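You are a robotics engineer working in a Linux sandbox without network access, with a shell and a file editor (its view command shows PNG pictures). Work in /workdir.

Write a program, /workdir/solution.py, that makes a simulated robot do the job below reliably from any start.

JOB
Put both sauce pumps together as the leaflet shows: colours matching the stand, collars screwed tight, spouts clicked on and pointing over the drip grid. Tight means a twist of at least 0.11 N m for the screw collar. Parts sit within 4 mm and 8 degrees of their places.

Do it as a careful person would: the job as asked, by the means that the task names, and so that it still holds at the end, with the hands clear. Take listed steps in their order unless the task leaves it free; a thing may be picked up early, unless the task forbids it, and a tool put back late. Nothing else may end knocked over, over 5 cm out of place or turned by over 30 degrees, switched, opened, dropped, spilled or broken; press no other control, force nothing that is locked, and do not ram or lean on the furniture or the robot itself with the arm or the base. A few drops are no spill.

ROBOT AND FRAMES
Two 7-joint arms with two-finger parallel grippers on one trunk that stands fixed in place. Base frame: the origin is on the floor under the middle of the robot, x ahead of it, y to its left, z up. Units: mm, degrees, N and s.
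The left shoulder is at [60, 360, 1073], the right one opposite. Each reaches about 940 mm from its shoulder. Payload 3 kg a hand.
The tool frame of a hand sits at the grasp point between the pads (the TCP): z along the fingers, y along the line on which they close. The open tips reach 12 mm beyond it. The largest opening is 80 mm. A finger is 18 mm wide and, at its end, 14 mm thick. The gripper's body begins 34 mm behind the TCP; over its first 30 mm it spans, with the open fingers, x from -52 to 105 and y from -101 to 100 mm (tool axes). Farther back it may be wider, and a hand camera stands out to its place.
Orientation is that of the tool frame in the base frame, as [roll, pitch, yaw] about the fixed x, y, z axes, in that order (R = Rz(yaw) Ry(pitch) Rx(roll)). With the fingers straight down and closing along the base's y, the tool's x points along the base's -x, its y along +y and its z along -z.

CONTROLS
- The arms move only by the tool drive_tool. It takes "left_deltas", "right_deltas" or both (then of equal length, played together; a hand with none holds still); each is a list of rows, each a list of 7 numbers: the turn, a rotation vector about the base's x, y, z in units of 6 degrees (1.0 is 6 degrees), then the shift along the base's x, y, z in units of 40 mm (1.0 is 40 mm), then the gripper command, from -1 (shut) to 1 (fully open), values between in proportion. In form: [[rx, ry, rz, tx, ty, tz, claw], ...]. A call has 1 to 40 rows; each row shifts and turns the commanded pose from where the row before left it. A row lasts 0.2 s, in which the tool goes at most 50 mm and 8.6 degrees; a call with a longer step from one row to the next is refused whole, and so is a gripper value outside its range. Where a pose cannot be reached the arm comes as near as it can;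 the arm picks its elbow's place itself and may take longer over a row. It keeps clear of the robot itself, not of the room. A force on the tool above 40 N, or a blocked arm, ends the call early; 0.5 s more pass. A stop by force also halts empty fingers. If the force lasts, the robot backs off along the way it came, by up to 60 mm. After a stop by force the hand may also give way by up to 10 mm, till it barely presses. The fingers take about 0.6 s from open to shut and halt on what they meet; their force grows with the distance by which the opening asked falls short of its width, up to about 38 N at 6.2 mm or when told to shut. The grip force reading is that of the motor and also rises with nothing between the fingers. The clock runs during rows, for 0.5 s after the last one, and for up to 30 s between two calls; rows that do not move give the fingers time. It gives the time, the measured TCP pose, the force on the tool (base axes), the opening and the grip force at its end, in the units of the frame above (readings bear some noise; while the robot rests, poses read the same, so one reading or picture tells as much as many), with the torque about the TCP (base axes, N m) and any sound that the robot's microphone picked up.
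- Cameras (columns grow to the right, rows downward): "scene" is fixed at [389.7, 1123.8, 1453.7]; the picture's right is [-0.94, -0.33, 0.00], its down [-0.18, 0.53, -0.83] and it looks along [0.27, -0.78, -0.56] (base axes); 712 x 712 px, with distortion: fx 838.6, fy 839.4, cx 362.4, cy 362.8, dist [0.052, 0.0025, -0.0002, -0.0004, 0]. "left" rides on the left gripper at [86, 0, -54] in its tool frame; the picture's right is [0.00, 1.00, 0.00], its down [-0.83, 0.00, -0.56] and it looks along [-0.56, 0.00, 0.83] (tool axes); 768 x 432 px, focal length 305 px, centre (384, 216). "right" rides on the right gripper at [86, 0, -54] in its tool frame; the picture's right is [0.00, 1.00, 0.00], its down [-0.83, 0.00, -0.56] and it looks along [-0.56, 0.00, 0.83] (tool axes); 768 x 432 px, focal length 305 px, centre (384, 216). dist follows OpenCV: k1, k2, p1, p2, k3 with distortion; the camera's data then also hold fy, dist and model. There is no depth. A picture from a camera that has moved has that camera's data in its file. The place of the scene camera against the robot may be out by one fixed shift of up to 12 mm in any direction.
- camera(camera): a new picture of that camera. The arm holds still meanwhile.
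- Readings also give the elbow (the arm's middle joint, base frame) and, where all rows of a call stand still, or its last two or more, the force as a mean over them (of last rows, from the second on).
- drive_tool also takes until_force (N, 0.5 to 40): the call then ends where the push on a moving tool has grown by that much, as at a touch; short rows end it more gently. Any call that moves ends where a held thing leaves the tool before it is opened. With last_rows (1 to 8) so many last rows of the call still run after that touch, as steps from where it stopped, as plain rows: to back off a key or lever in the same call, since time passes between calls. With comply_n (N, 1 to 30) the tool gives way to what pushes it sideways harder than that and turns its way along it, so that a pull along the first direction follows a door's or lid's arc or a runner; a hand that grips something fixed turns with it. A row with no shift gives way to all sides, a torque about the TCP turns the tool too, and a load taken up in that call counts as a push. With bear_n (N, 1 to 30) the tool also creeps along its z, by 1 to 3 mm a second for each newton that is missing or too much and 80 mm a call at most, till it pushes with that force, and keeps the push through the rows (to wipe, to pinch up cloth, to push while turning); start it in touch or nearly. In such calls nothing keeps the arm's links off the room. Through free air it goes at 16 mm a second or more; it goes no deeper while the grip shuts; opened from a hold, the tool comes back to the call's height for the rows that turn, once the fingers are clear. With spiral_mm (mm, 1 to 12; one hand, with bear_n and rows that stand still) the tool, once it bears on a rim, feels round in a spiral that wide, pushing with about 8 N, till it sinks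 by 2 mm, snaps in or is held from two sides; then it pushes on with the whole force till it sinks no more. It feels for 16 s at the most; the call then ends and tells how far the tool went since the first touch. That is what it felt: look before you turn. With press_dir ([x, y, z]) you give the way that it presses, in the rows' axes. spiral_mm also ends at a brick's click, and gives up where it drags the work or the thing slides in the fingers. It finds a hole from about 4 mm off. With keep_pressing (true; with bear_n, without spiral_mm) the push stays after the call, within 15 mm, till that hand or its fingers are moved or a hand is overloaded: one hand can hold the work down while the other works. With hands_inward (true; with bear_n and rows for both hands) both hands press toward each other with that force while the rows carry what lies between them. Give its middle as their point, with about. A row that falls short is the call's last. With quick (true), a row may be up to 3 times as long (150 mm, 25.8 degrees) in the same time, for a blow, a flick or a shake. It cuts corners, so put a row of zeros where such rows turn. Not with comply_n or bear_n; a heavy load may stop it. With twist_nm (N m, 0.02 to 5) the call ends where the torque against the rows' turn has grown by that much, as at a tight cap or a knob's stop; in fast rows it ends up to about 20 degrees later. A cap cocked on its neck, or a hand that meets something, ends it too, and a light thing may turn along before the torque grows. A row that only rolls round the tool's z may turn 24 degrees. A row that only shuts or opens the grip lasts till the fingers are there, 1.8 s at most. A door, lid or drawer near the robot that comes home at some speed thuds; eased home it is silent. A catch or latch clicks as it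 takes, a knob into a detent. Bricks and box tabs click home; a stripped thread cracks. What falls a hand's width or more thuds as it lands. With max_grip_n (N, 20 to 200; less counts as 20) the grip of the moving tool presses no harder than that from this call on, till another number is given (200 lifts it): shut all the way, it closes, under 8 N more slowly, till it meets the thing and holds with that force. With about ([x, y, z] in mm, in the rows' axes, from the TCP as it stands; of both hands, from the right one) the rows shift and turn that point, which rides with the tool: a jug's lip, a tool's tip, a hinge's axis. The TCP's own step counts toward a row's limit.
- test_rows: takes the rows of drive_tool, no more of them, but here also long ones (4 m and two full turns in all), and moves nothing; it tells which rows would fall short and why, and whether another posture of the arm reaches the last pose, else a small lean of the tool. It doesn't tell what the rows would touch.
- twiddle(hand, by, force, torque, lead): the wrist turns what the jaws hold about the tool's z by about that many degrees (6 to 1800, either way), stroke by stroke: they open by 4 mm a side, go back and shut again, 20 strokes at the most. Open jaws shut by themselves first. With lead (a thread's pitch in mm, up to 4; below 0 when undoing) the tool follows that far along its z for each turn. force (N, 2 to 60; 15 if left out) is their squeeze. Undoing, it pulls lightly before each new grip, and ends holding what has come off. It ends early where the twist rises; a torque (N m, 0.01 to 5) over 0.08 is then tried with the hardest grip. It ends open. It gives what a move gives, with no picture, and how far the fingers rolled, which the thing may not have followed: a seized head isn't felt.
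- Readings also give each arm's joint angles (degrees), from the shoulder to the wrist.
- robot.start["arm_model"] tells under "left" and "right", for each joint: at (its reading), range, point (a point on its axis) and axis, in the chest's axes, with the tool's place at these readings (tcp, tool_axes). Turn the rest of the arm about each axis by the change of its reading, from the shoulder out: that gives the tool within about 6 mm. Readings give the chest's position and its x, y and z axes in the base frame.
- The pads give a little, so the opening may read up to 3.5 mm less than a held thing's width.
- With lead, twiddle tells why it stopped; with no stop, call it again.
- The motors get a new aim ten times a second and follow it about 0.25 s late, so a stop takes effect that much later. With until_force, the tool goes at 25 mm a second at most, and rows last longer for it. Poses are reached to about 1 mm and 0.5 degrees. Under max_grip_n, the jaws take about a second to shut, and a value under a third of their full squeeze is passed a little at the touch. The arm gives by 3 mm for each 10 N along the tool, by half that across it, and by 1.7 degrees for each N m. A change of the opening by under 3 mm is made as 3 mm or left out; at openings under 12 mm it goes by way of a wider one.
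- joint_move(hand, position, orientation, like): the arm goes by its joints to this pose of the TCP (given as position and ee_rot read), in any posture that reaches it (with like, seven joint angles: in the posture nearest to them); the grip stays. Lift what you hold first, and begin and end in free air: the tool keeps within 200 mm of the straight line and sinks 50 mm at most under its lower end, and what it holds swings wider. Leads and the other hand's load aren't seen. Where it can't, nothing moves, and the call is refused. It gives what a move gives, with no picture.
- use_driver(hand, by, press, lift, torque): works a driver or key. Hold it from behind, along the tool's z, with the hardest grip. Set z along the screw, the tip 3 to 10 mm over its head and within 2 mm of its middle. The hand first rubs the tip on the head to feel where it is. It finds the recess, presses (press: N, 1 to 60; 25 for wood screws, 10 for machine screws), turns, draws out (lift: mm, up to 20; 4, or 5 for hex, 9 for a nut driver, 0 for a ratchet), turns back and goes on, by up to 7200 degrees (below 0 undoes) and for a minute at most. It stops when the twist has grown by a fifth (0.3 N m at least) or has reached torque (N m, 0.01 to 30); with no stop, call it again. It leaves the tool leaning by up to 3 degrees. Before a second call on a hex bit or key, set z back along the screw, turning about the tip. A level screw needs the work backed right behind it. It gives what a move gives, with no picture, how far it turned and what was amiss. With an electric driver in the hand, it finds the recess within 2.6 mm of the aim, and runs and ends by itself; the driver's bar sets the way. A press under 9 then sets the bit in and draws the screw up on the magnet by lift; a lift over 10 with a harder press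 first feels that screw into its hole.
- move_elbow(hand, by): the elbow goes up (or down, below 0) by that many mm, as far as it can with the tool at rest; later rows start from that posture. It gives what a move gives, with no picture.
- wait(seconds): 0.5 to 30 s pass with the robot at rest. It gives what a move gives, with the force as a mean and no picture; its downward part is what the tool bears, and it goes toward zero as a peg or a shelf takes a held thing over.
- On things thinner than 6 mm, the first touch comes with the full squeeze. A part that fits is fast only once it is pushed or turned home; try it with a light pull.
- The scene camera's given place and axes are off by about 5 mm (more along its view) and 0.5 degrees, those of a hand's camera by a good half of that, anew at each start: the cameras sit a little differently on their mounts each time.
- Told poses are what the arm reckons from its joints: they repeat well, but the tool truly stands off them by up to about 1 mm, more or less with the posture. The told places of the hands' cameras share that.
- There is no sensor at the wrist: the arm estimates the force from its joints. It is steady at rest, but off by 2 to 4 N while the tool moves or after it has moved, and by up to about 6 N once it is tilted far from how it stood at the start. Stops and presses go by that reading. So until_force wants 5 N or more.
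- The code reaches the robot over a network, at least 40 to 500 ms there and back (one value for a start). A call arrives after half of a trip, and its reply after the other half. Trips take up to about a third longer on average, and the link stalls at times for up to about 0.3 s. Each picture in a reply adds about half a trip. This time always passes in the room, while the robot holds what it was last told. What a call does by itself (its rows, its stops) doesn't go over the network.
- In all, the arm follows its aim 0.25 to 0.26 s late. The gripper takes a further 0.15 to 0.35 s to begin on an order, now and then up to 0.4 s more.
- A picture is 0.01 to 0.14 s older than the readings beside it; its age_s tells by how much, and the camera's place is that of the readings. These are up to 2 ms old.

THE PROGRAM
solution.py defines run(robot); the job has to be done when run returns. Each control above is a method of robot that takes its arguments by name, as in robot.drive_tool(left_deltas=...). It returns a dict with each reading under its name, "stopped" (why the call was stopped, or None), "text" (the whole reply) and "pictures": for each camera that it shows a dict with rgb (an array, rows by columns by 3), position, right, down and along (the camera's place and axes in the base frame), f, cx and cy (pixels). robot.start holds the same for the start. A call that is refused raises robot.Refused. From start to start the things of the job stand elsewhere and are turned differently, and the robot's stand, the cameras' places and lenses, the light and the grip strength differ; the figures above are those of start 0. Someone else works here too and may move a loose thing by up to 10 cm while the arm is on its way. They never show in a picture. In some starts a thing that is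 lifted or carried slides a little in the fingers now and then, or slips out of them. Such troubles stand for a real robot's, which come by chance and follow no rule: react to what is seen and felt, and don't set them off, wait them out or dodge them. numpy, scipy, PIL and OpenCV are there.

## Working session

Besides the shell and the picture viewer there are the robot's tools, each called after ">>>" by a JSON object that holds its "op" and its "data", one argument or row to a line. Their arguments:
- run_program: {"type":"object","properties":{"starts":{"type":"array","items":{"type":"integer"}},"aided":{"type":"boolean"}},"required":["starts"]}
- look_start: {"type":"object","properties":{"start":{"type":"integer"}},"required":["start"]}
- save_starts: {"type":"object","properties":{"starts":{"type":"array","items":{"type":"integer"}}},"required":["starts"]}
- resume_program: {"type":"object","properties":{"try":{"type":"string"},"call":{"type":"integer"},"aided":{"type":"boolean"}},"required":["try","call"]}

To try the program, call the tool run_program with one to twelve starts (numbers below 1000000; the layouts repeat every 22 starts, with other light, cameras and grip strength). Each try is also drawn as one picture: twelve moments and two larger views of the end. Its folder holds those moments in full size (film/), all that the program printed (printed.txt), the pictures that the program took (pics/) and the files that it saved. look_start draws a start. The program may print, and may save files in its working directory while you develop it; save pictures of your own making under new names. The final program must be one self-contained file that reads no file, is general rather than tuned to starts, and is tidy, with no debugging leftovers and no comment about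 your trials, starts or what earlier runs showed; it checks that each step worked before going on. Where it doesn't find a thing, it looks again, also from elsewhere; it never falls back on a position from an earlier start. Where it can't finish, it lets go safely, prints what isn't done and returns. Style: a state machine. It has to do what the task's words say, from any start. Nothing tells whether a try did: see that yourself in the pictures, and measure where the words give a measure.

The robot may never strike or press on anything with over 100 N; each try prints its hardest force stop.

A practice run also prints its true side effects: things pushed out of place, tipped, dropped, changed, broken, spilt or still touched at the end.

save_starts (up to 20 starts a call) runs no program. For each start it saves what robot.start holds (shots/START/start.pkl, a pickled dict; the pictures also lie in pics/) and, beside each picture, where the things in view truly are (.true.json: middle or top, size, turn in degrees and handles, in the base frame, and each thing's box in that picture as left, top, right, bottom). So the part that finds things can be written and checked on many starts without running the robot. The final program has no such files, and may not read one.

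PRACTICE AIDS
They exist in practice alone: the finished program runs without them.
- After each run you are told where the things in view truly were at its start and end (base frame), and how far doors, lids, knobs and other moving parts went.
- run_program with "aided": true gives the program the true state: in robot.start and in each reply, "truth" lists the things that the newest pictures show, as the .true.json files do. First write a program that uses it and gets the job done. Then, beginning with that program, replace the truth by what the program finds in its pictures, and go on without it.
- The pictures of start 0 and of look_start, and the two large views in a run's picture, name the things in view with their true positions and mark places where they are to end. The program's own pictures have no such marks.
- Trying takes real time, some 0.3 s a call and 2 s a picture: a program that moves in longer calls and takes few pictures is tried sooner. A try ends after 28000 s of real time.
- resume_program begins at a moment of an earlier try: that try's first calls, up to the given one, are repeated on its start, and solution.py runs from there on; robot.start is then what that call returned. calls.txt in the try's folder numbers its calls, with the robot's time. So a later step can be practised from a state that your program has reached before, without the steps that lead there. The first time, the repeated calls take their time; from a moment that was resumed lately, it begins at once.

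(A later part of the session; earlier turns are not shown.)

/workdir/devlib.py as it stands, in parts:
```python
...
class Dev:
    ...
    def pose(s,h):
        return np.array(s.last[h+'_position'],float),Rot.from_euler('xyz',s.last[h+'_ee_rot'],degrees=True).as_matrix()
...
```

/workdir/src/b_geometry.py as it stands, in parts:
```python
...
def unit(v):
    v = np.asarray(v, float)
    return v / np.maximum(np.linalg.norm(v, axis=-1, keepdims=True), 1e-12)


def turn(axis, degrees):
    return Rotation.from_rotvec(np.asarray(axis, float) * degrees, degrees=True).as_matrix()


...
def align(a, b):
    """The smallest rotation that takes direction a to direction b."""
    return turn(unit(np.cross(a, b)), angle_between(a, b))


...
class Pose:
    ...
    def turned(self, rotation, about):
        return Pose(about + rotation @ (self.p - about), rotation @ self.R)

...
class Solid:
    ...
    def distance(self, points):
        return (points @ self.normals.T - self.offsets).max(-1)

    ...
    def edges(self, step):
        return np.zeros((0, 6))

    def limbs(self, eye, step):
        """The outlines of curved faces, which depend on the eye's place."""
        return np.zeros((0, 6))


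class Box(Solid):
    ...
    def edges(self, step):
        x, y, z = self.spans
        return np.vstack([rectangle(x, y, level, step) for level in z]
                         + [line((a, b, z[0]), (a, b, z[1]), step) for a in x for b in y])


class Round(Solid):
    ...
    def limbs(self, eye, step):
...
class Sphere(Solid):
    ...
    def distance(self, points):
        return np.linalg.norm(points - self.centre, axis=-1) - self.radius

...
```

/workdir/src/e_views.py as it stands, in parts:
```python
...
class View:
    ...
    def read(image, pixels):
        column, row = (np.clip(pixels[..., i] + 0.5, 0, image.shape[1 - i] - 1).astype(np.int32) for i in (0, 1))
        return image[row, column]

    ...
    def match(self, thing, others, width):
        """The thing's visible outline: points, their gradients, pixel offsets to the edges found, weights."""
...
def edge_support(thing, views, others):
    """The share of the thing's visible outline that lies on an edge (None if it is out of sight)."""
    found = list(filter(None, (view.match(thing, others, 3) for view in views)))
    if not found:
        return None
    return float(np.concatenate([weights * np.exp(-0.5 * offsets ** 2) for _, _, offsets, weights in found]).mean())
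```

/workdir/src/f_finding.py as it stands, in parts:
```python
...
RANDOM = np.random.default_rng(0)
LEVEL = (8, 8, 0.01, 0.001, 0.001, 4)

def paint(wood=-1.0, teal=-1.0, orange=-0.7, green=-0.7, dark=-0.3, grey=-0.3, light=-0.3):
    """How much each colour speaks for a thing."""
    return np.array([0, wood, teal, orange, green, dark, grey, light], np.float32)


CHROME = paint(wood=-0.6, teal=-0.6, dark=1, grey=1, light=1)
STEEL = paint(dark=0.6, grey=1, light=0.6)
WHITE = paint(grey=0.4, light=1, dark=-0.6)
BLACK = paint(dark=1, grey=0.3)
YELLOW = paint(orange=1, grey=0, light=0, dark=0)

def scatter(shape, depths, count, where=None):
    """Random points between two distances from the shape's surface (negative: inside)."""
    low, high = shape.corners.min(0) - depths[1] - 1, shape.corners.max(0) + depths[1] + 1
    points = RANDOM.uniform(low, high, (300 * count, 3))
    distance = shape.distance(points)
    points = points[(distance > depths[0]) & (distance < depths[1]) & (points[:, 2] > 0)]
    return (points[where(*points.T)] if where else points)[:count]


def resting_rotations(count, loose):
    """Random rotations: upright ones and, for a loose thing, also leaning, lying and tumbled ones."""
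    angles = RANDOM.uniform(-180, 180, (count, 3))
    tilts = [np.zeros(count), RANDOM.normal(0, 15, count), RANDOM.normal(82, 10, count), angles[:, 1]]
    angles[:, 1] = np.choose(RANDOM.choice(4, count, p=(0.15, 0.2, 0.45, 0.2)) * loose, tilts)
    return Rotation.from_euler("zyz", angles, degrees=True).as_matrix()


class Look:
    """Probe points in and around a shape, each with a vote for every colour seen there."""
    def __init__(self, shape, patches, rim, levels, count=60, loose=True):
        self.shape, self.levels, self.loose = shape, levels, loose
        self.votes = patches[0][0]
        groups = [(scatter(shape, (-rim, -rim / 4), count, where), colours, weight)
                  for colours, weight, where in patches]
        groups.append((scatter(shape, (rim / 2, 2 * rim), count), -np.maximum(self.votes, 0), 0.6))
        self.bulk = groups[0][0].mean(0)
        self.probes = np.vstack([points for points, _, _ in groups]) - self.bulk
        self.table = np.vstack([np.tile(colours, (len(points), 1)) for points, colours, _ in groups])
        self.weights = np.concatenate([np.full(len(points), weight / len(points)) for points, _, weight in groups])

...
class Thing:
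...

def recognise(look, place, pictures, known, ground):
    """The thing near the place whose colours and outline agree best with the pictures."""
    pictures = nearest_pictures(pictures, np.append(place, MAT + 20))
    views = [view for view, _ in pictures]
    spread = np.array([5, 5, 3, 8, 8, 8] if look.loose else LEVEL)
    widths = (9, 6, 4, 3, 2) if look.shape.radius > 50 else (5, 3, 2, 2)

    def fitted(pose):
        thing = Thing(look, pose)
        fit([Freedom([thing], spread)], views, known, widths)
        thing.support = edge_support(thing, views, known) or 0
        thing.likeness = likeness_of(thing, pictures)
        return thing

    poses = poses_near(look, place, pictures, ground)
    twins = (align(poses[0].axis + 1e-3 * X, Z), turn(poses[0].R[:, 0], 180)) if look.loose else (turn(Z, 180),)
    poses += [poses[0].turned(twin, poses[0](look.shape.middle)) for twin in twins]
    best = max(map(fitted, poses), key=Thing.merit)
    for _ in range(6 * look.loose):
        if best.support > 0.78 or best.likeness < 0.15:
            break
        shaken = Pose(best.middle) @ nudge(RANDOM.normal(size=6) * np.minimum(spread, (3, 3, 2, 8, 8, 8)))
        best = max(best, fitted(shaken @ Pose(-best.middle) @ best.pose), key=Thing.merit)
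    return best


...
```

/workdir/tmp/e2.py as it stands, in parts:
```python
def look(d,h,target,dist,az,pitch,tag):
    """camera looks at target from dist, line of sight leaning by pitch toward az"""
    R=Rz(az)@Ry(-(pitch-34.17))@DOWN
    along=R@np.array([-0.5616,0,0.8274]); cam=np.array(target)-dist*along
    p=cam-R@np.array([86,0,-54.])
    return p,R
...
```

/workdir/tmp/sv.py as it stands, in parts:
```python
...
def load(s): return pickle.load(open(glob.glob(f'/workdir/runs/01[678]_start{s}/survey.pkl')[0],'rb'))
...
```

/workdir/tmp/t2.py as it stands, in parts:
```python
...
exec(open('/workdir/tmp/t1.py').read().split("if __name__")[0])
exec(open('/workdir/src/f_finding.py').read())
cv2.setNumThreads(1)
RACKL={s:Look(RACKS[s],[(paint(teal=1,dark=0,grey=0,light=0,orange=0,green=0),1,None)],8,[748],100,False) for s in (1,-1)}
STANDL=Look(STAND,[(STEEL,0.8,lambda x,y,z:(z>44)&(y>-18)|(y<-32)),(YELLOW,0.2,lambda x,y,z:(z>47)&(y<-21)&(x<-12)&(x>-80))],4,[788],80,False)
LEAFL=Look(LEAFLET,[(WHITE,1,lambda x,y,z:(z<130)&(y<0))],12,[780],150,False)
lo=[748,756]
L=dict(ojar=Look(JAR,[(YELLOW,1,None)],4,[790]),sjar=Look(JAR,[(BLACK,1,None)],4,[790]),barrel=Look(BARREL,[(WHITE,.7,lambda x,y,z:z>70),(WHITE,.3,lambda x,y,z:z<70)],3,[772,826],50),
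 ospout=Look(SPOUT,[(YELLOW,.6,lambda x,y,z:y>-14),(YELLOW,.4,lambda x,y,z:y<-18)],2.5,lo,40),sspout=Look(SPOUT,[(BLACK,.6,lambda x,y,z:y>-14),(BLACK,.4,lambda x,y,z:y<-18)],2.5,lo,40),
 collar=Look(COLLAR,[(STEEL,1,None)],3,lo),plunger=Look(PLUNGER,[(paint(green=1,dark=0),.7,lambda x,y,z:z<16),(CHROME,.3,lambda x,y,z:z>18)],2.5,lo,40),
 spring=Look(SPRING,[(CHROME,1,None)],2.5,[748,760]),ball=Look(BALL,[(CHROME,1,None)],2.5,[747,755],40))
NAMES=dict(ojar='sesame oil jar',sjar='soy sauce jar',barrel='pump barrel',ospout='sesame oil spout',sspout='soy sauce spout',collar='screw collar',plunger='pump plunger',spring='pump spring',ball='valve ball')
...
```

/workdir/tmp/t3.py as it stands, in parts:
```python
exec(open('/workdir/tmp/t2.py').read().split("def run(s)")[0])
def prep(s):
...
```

View /workdir/tmp/m.png

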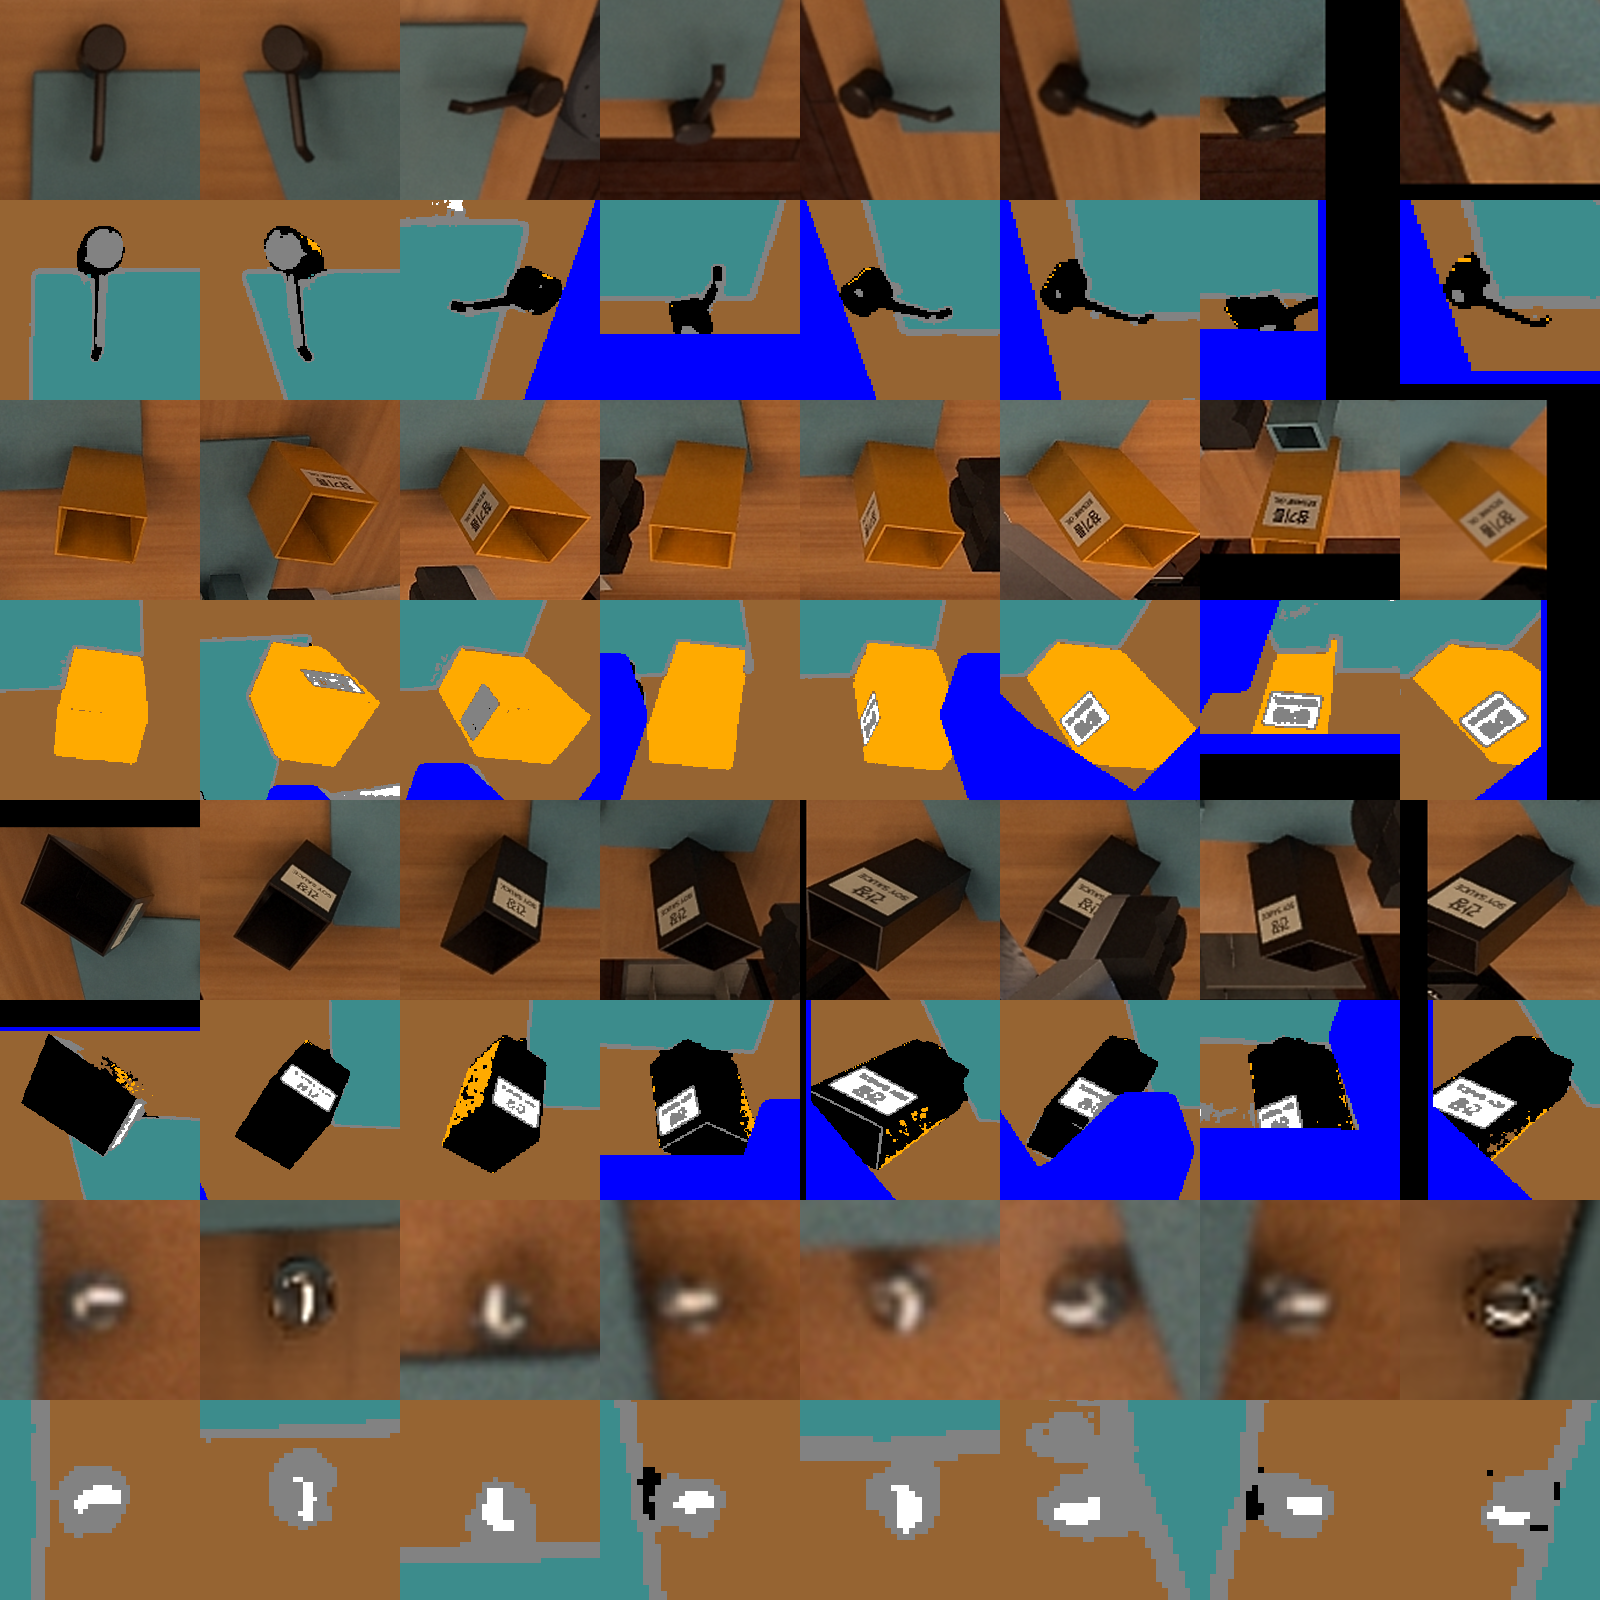

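```bash
cd /workdir && python - <<'E'
p='/workdir/src/f_finding.py'
s=open(p).read()
a=s.index('def scatter('); b=s.index('def resting_rotations')
s=s[:a]+'''def outline_probes(shape, count, where):
    """Random points of the shape's possible outlines, and the outward directions there."""
    eyes = 500 * unit(RANDOM.normal(size=(8, 3)))
    points = np.vstack([solid.edges(shape.step) for solid in shape.outlined]
                       + [solid.limbs(eye, shape.step) for solid in shape.outlined for eye in eyes])[:, :3]
    points = points[(shape.distance(points) > -0.5) & (where(*points.T) if where else True)]
    points = RANDOM.permutation(points)[:count]
    slopes = [shape.distance(points + 2 * axis) - shape.distance(points - 2 * axis) for axis in np.eye(3)]
    return points, unit(np.transpose(slopes))


'''+s[b:]
a=s.index('        groups = [(scatter'); b=s.index('        self.bulk')
s=s[:a]+'''        groups = []
        for colours, weight, where in patches:
            points, outward = outline_probes(shape, count, where)
            groups += [(points - rim * outward, colours, weight),
                       (points + rim * outward, -np.clip(colours, 0, 1), 0.6 * weight)]
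'''+s[b:]
s=s.replace("CHROME = paint(wood=-0.6, teal=-0.6, dark=1, grey=1, light=1)","CHROME = paint(wood=-0.6, teal=-0.6, dark=0.7, grey=0.8, light=1.6)")
s=s.replace("BLACK = paint(dark=1, grey=0.3)","BLACK = paint(dark=1, grey=0.6, orange=0, light=0)")
s=s.replace('''    twins = (align(poses[0].axis + 1e-3 * X, Z), turn(poses[0].R[:, 0], 180)) if look.loose else (turn(Z, 180),)
    poses += [poses[0].turned(twin, poses[0](look.shape.middle)) for twin in twins]
    best = max(map(fitted, poses), key=Thing.merit)
    for _ in range(6 * look.loose):
        if best.support > 0.78 or best.likeness < 0.15:
            break
''','''    best = max(map(fitted, poses), key=Thing.merit)
    if best.support < GOOD_SUPPORT and best.likeness > POOR_LIKENESS:
        best = max(best, *map(fitted, twins(best, pictures)), key=Thing.merit)
    for _ in range(6 * look.loose):
        if best.support > GOOD_SUPPORT or best.likeness < POOR_LIKENESS:
            break
''')
s=s.replace('''def recognise(''','''def twins(thing, pictures):
    """The likeliest of the poses that differ from the thing's by quarter turns, and the upright one."""
    bulk, rotation = thing.pose(thing.look.bulk), thing.pose.R
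    if not thing.look.loose:
        return [thing.pose.turned(turn(Z, 180), thing.middle)]
    rotations = rotation @ Rotation.create_group("O").as_matrix()
    likeness = thing.look.likeness(np.tile(bulk, (len(rotations), 1)), rotations, pictures)
    chosen = [*rotations[np.argsort(-likeness)[:5]], align(thing.pose.axis + 1e-3 * X, Z) @ rotation]
    return [Pose(bulk - rotation @ thing.look.bulk, rotation) for rotation in chosen]


def recognise(''')
s=s.replace("LEVEL = (8,","GOOD_SUPPORT, POOR_LIKENESS = 0.78, 0.15\nLEVEL = (8,")
open(p,'w').write(s)
p='/workdir/src/e_views.py'
s=open(p).read()
s=s.replace('''    return float(np.concatenate([weights * np.exp(-0.5 * offsets ** 2) for _, _, offsets, weights in found]).mean())''','''    hits = np.concatenate([weights * np.exp(-0.5 * offsets ** 2) for _, _, offsets, weights in found])
    return float(hits.sum() / (len(hits) + 8))''')
open(p,'w').write(s)
p='/workdir/tmp/t2.py'
s=open(p).read()
s=s.replace("STANDL=Look(STAND,[(STEEL,0.8,lambda x,y,z:(z>44)&(y>-18)|(y<-32)),(YELLOW,0.2,lambda x,y,z:(z>47)&(y<-21)&(x<-12)&(x>-80))],4,","STANDL=Look(STAND,[(STEEL,0.85,lambda x,y,z:(z>44)&(y>-18)|(y<-32)),(YELLOW,0.15,lambda x,y,z:(z>47)&(y<-21)&(x<-12)&(x>-80))],4,")
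s=s.replace("LEAFL=Look(LEAFLET,[(WHITE,1,lambda x,y,z:(z<130)&(y<0))],12,[780],150,False)","LEAFL=type('L',(),dict(shape=LEAFLET))")
s=s.replace("None)],4,[790])","None)],3.5,[790],80)").replace("3,[772,826],50)","2.5,[772,826],40)").replace("2.5,lo,40)","2,lo,30)").replace("None)],3,lo)","None)],2.5,lo)").replace("2.5,[748,760])","2,[748,760])").replace("2.5,[747,755],40)","2.5,[747,755],30)")
open(p,'w').write(s)
E
(python tmp/t2.py $(seq 100 110) > tmp/o1.txt & python tmp/t2.py $(seq 111 121) > tmp/o2.txt; wait); cat tmp/o1.txt tmp/o2.txt | grep -E "BAD|Error" | cut -c1-180 | head -30; grep time tmp/o1.txt | head -3
```

```text
   105 sspout  BAD! [-50.   -9.2 -18.9] 0/21 e0.57 l0.27 | ([ 697. -117.  779.] e0.29 l0.04)
   107 barrel  OK [-0.6  2.   0.7] 0/0 e0.87 l0.43 | BAD! [  6.4 -29.6   1.8] -0/73 e0.28 l0.12 | ([643. 459. 790.] e0.16 l-0.47)
   107 ball  OK [-0.7  1.   0.8] 0/0 e0.74 l0.69 | BAD! [236.7  60.7  -3.5] 0/0 e0.54 l1.05 | ([772. -27. 755.] e0.45 l0.75)
   113 ospout  BAD! [-0.3  1.2  0.6] 4/0 e0.84 l0.27 | ([613. 613. 750.] e0.42 l-0.18)
  time 21.70895004272461
  time 23.429802179336548
  time 20.732563734054565
```

```bash
cd /workdir && cat > tmp/st.py <<'E'
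import re,collections,numpy as np
ok=collections.defaultdict(list); no=collections.defaultdict(list)
for l in open('/workdir/tmp/o1.txt').read().split('\n')+open('/workdir/tmp/o2.txt').read().split('\n'):
    m=re.match(r'\s+(\d+) (\w+) ',l)
    if not m: continue
    for d,e,k in re.findall(r'OK \[([^\]]*)\] \S+ e(\S+) l(\S+)',l): ok[m[2]].append([float(e),float(k)]+[float(x) for x in d.split()])
    for e,k in re.findall(r'\] e(\S+) l(\S+)\)',l): no[m[2]].append((float(e),float(k)))
for n in ok:
    a=np.array(ok[n]); b=np.array(no[n] or [(0,0)]); b=b[np.argsort(-b[:,0]-.5*b[:,1])[:3]]
    print(f'{n:8s} e',np.percentile(a[:,0],[0,10,50,100]).round(2),'l',np.percentile(a[:,1],[0,10,50,100]).round(2),'dz',a[:,4].mean().round(1),a[:,4].std().round(1),'false',b.tolist())
E
python tmp/st.py
```

```text
ojar     e [0.67 0.75 0.8  0.87] l [0.36 0.41 0.55 0.63] dz 0.5 0.3 false [[0.81, 0.02], [0.82, -0.01], [0.83, -0.03]]
sjar     e [0.66 0.7  0.76 0.83] l [0.37 0.47 0.55 0.62] dz 0.5 0.4 false [[0.44, -0.33], [0.3, -0.14], [0.25, -0.07]]
barrel   e [0.62 0.79 0.85 0.9 ] l [0.22 0.38 0.45 0.51] dz 0.8 0.3 false [[0.3, -0.1], [0.26, -0.08], [0.28, -0.23]]
ospout   e [0.61 0.81 0.87 0.92] l [0.29 0.42 0.53 0.62] dz 0.3 0.4 false [[0.4, 0.01], [0.42, -0.18], [0.32, -0.0]]
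sspout   e [0.78 0.83 0.88 0.91] l [0.45 0.46 0.51 0.57] dz 0.1 0.3 false [[0.37, 0.25], [0.38, 0.2], [0.37, 0.16]]
collar   e [0.77 0.82 0.85 0.88] l [0.49 0.51 0.58 0.66] dz 0.4 0.3 false [[0.51, 0.18], [0.5, 0.09], [0.44, 0.07]]
plunger  e [0.68 0.76 0.84 0.9 ] l [0.23 0.24 0.34 0.73] dz 1.3 0.2 false [[0.59, 0.01], [0.43, 0.01]]
spring   e [0.7  0.75 0.8  0.88] l [0.39 0.44 0.48 0.56] dz 0.1 0.3 false [[0.47, 0.81], [0.57, 0.18], [0.48, 0.13]]
ball     e [0.57 0.64 0.71 0.82] l [0.53 0.66 0.74 0.94] dz -0.0 0.6 false [[0.45, 0.75], [0.46, 0.65], [0.64, 0.24]]
```

```bash
cd /workdir
python - <<'E'
import pickle,glob
for r in ('007','009','010','011','012','013','014','015'):
    for f in glob.glob(f'/workdir/runs/{r}_start0/shots.pkl'):
        S=pickle.load(open(f,'rb')); print(r,[(i,s['cam'][0],s['tag']) for i,s in enumerate(S)])
E
```

```text
007 [(0, 'l', ''), (1, 'l', ''), (2, 'l', ''), (3, 'l', ''), (4, 'l', ''), (5, 'l', ''), (6, 'l', ''), (7, 'l', ''), (8, 'l', ''), (9, 'l', ''), (10, 'l', ''), (11, 's', ''), (12, 'l', '')]
009 [(0, 'r', ''), (1, 'r', ''), (2, 'l', ''), (3, 'r', ''), (4, 'l', ''), (5, 'l', ''), (6, 'l', ''), (7, 'l', ''), (8, 'l', ''), (9, 'l', ''), (10, 'l', ''), (11, 'l', ''), (12, 'l', ''), (13, 'l', ''), (14, 'l', ''), (15, 'l', ''), (16, 'l', ''), (17, 'l', '')]
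010 [(0, 'l', ''), (1, 'l', ''), (2, 'l', ''), (3, 'l', ''), (4, 'r', ''), (5, 'l', ''), (6, 'r', ''), (7, 'r', ''), (8, 'l', ''), (9, 'r', ''), (10, 'l', '')]
011 [(0, 'r', ''), (1, 'r', ''), (2, 'r', ''), (3, 'r', ''), (4, 'r', ''), (5, 'r', ''), (6, 'l', '')]
012 [(0, 'r', ''), (1, 'r', ''), (2, 'l', '')]
013 [(0, 'r', ''), (1, 'r', ''), (2, 'r', ''), (3, 'l', '')]
014 [(0, 'r', ''), (1, 'l', ''), (2, 'l', ''), (3, 'r', ''), (4, 'l', '')]
015 [(0, 'l', ''), (1, 'r', ''), (2, 'l', ''), (3, 'r', ''), (4, 'l', ''), (5, 'r', ''), (6, 'r', ''), (7, 'r', '')]
```

```bash
cd /workdir && python - <<'E'
import pickle,numpy as np,cv2
def g(r,i):
    s=pickle.load(open(f'/workdir/runs/{r}_start0/shots.pkl','rb'))[i]; im=s['pic']['rgb'][:,184:584].copy(); cv2.putText(im,f'{r}/{i}',(3,14),0,.5,(255,255,0)); return im
L=[('007',6),('007',9),('009',2),('009',5),('009',7),('009',8),('009',9),('009',11),('009',12),('009',13),('009',15),('009',16),('010',2),('010',5),('015',0),('015',2)]
ims=[g(*a) for a in L]
cv2.imwrite('tmp/m.png',np.vstack([np.hstack(ims[i:i+4]) for i in range(0,16,4)])[...,::-1])
E
```

```text
(no output)
```

View /workdir/tmp/m.png

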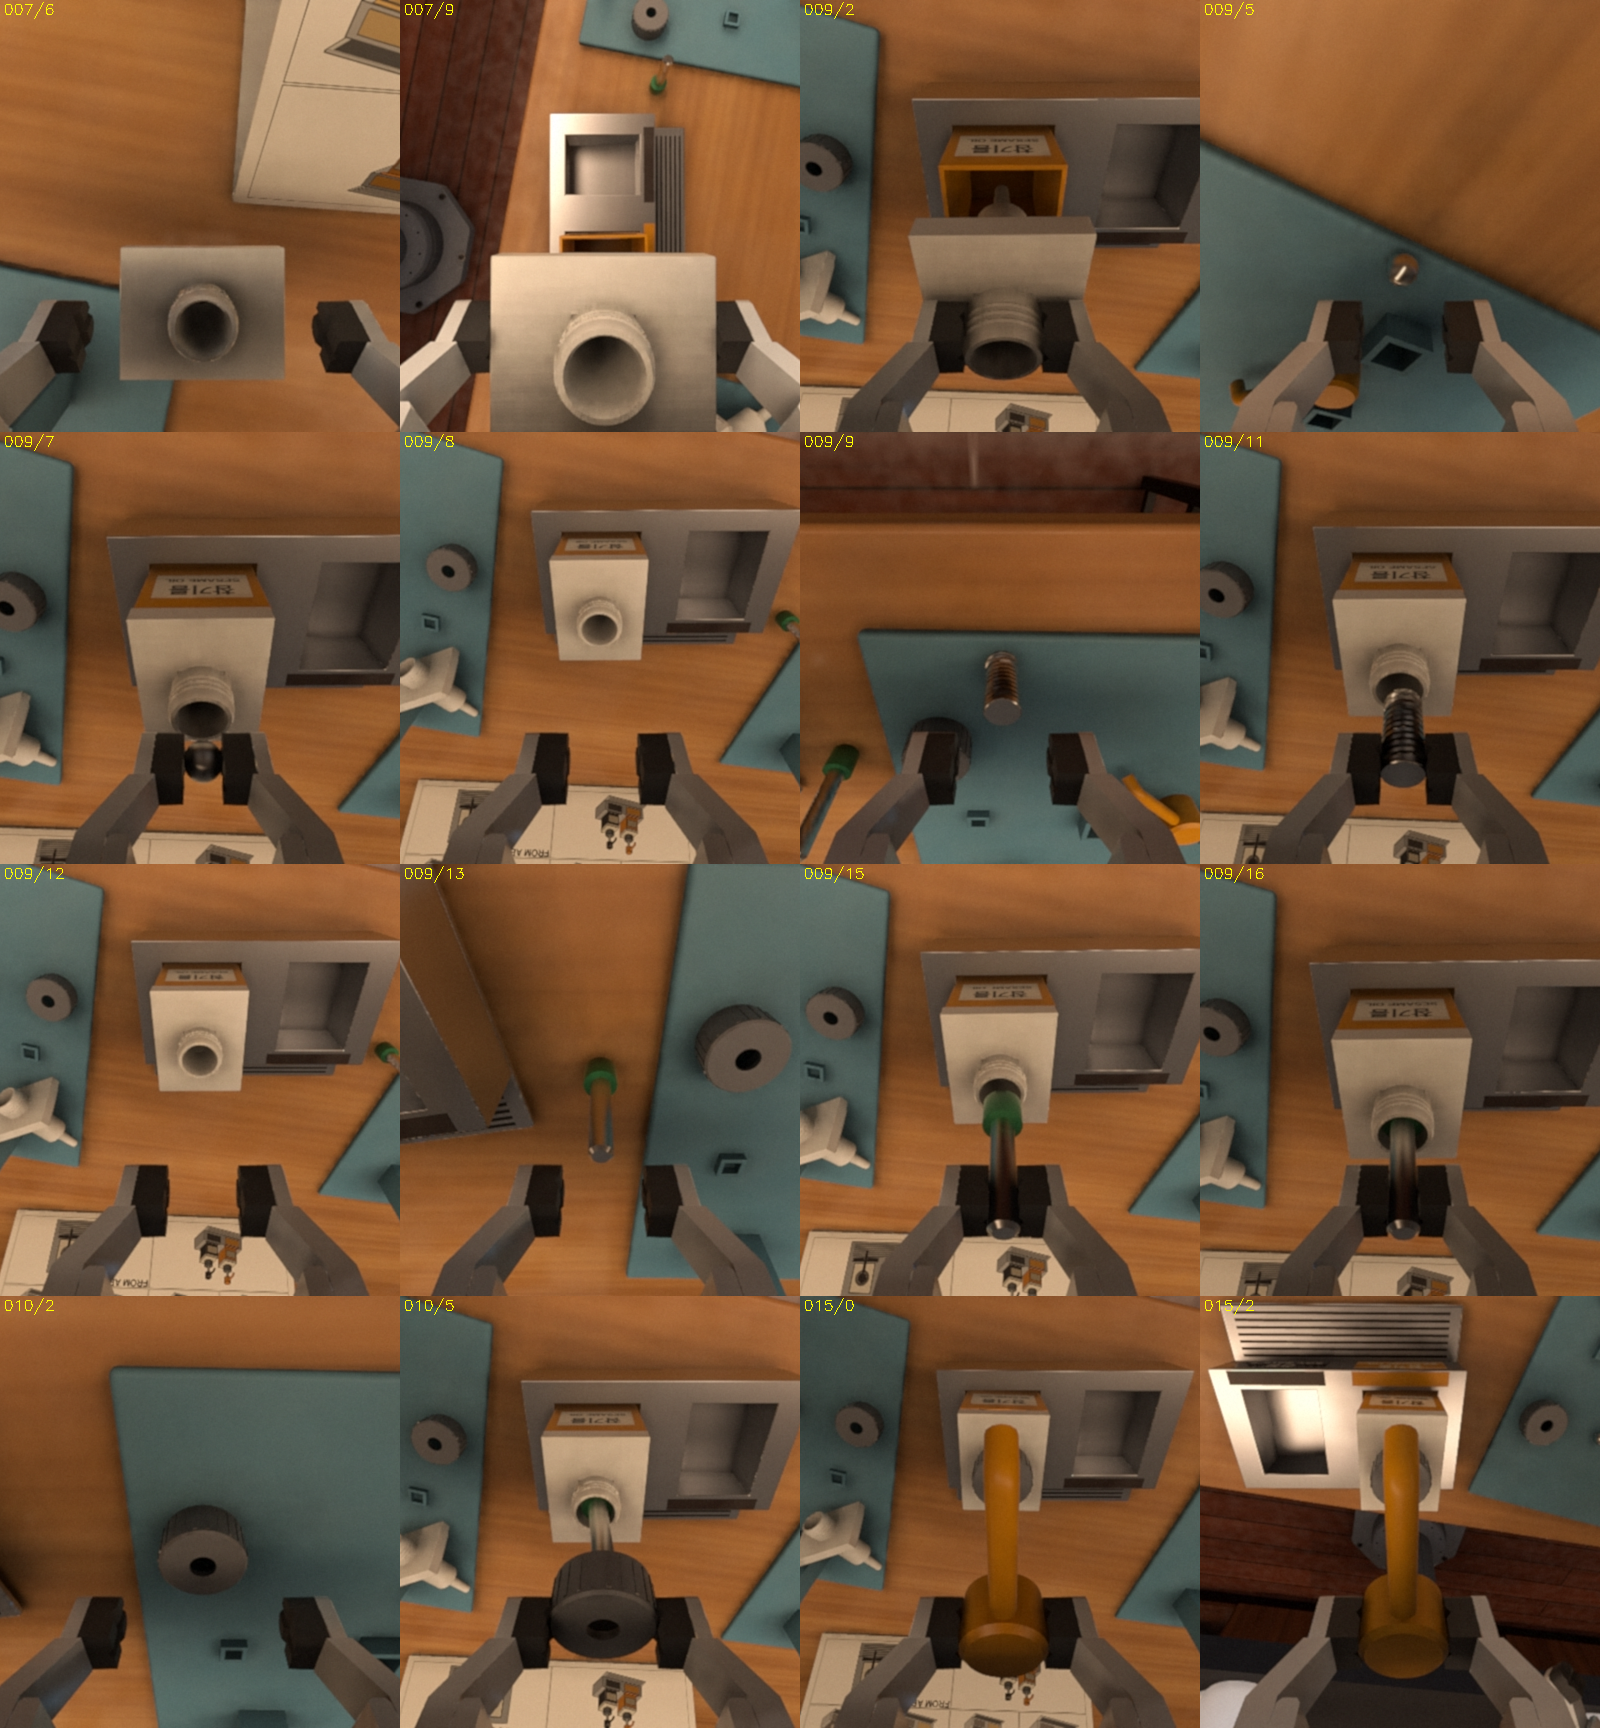

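```bash
cd /workdir && cat tmp/e10.py tmp/e12.py | head -50; for r in 011 014; do echo == $r; cut -c1-260 runs/${r}_start0/printed.txt | head -42; done
```

```text
PO=np.array([665.3,161.7,0])
def T(r):
    print('   T',[(t['name'][-7:],t['centre'],t['yaw'],t['tilt']) for t in r.get('truth',[]) if abs(t['centre'][0]-670)<30 and abs(t['centre'][1]-180)<50])
def run(robot):
    d=D2(robot); Z=np.array([0,0,1.]); d.grip['left']=.3
    d.last=robot.wait(seconds=0.5)
    def roll(deg,per,**k):
        n=int(np.ceil(abs(deg)/per)); return d.dr([[0,0,-deg/n/6,0,0,-deg/n/360*k.get('lead',0)/40,d.grip['left']]]*n,**{a:b for a,b in k.items() if a!='lead'})
    d.go('left',PO+876*Z,tool(0,0,130),grip=.2)
    roll(-200,23.9); print(d.last['left_joint angles'])
    for i in range(3):
        d.g(0,max_grip_n=200); T(d.pic('right'))
        for j in range(5):
            r=roll(40,10,lead=3,twist_nm=0.3); T(d.pic('right'))
            if r['stopped']: break
        d.last=robot.wait(seconds=0.5); show(d.last)
        d.g(48)
        if r['stopped']: break
        roll(-200,23.9)
    d.pic('left')
    d.save()
PO=np.array([665.3,161.7,0])
def T(r):
    print('   T',[(t['name'][-7:],t['centre'],t['yaw'],t['tilt']) for t in r.get('truth',[]) if abs(t['centre'][0]-680)<40 and abs(t['centre'][1]-180)<50 and t['name'][-5:] in ('spout','unger','ollar','stand')])
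def run(robot):
    d=D2(robot); Z=np.array([0,0,1.]); d.grip['left']=.2
    d.last=robot.wait(seconds=0.5)
    for tq in (0.25,):
        d.go('left',PO+875.5*Z,tool(0,0,-20),ang=8)
        d.last=robot.twiddle(hand='left',by=120,force=20,torque=tq,lead=3); show(d.last)
        r=d.pic('right'); T(r)
    d.up(90)
    p=np.array([742.8,585.0,0]); R0=tool(0,0,-43.5+90)
    d.go('left',p+960*Z,R0,grip=.3); d.go('left',p+800*Z,R0); truth(d.pic('left'),'oil spout'); d.fine(p+763*Z,R0); d.g(0,max_grip_n=200); d.up(50); truth(d.pic('left'),'oil spout')
    d.up(150); R=tool(0,0,10.5+180)
    R=tool(0,0,10.5)
    print(d.pose('left')[1])
    d.go('left',PO+975*Z,tool(0,0,100.5-90+0)); r=d.pic('right'); T(r); d.pic('left')
    d.save()
== 011
  t 239.6 [665.6, 163.7, 881.7] [-179.8, -0.1, 9.8] F [-0.6, -0.1, 0.2] M [0.0, -0.22, 0.01] gap 54.8 0.0
   >> fingers rolled: 180.0
   >> strokes: 2
None [1.8, 30.0, 17.4, 107.6, -12.7, 44.3, -144.0]
   T pump stand [676.0, 211.0, 765.0] 100.0 0 {}
   T pump barrel [665.0, 161.0, 813.0] -80.0 0 {}
   T pump plunger [664.0, 162.0, 876.0] -14.0 2 {}
   T pump barrel [834.0, 16.0, 767.0] -149.0 73 {}
   T pump plunger [715.0, -145.0, 779.0] -141.0 0 {}
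   T screw collar [665.0, 161.0, 869.0] -99.0 0 {}
   T screw collar [690.0, 34.0, 757.0] -37.0 0 {}
  t 257.4 [664.6, 163.4, 880.9] [179.9, 0.0, -50.4] F [-1.1, 0.2, -0.2] M [-0.02, -0.19, -0.17] gap 54.8 0.0
   >> fingers rolled: 180.0
   >> strokes: 2
None [-12.9, 33.9, 33.6, 107.0, -25.0, 46.6, -196.6]
   T pump stand [676.0, 211.0, 765.0] 100.0 0 {}
   T pump barrel [664.0, 164.0, 813.0] -80.0 0 {}
   T pump plunger [663.0, 164.0, 876.0] -67.0 2 {}
   T pump barrel [834.0, 16.0, 767.0] -149.0 73 {}
   T pump plunger [715.0, -145.0, 779.0] -141.0 0 {}
   T screw collar [664.0, 164.0, 867.0] 81.0 0 {}
   T screw collar [690.0, 34.0, 757.0] -37.0 0 {}
  t 283.8 [664.4, 164.3, 879.4] [179.9, -0.2, -50.4] F [-0.1, 0.1, 0.4] M [0.18, -0.04, 0.12] gap 54.6 0.1
   >> fingers rolled: 180.0
   >> strokes: 3
None [-15.2, 34.8, 36.1, 107.0, -27.2, 46.9, -195.4]
   T pump stand [676.0, 211.0, 765.0] 100.0 0 {}
   T pump barrel [665.0, 163.0, 813.0] -81.0 0 {}
   T pump plunger [664.0, 164.0, 876.0] -76.0 2 {}
   T pump barrel [834.0, 16.0, 767.0] -149.0 73 {}
   T pump plunger [715.0, -145.0, 779.0] -141.0 0 {}
   T screw collar [665.0, 163.0, 866.0] -98.0 0 {}
   T screw collar [690.0, 34.0, 757.0] -37.0 0 {}
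  t 309.7 [665.1, 164.6, 878.4] [179.9, -0.2, -50.4] F [-0.2, 1.2, 1.6] M [-0.16, -0.18, -0.18] gap 54.6 0.1
   >> fingers rolled: 180.0
   >> strokes: 3
None [-16.8, 35.7, 37.9, 106.8, -28.9, 47.4, -194.4]
   T pump stand [676.0, 211.0, 765.0] 100.0 0 {}
   T pump barrel [665.0, 162.0, 813.0] -81.0 0 {}
   T pump plunger [665.0, 163.0, 876.0] -93.0 2 {}
   T pump barrel [834.0, 16.0, 767.0] -149.0 73 {}
   T pump plunger [715.0, -145.0, 779.0] -141.0 0 {}
== 014
go left [665.3 161.7 875.5] err [ 0.1 -0.6 -0.1] 0.25 q [14.3, 29.5, 4.1, 107.6, -2.8, 43.0, 0.2] F [-0.4, 0.0, 0.0] gap 48.1 t 426.2
  t 439.8 [665.9, 161.6, 875.3] [180.0, -0.1, 146.3] F [-1.4, 1.1, 0.9] M [-0.06, -0.09, -0.09] gap 55.2 0.0
   >> fingers rolled: 12.0
   >> strokes: 2
   >> stopped: the twist at the wrist rose to the torque asked for
   T [('p stand', [676.0, 211.0, 765.0], 100.0, 0), ('plunger', [664.0, 162.0, 876.0], -131.0, 2), (' collar', [665.0, 161.0, 861.0], 79.0, 0)]
  t 442.0 [665.8, 161.5, 965.1] [180.0, -0.1, 146.3] F [-0.7, 0.8, 0.4] M [-0.08, -0.07, 0.07] gap 48.3 0.1
go left [742.8 585.  960. ] err [ 0.4 -1.4  1.5] 0.3 q [-8.1, 37.0, -13.0, 82.1, 8.6, 61.7, 24.0] F [-0.7, 1.3, 0.4] gap 52.3 t 446.0
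go left [742.8 585.  800. ] err [ 0.   1.3 -0.5] 0.17 q [-10.0, 51.1, -10.6, 82.8, 11.4, 47.2, 22.1] F [-0.4, 0.7, 0.8] gap 52.3 t 448.5
   T sesame oil spout [725.0, 564.0, 759.0] -44.0 0 {}
go left [742.8 585.  763. ] err [-0.4 -0.1  0. ] 0.17 q [-10.3, 55.0, -10.0, 81.4, 11.9, 44.6, 22.0] F [-0.4, -1.1, 0.7] gap 52.3 t 450.1
  t 452.0 [742.2, 585.4, 763.3] [-179.9, -0.1, -133.4] F [0.2, -1.4, 1.5] M [0.11, 0.01, 0.11] gap 27.3 38.0
  t 453.4 [742.6, 585.6, 813.5] [-179.9, -0.1, -133.4] F [-1.3, -0.8, 0.3] M [0.01, -0.19, -0.28] gap 27.3 38.2
   T sesame oil spout [724.0, 565.0, 809.0] -43.0 0 {}
  t 456.2 [741.8, 584.8, 963.8] [-179.9, -0.2, -133.4] F [-1.7, 0.8, -0.5] M [-0.04, 0.02, -0.02] gap 27.3 38.2
[[-0.68708332 -0.72657775 -0.00113027]
 [-0.72657024  0.68708204 -0.00373541]
 [ 0.00349065 -0.00174532 -0.99999238]]
go left [665.3 161.7 975. ] err [-0.2  0.  -0.2] 0.22 q [16.6, 20.7, 1.7, 105.1, -0.7, 54.1, 29.0] F [-1.4, -0.2, 0.9] gap 27.3 t 459.5
   T [('p stand', [676.0, 211.0, 765.0], 100.0, 0), ('plunger', [664.0, 162.0, 876.0], -131.0, 2), (' collar', [665.0, 161.0, 861.0], 79.0, 0)]
```

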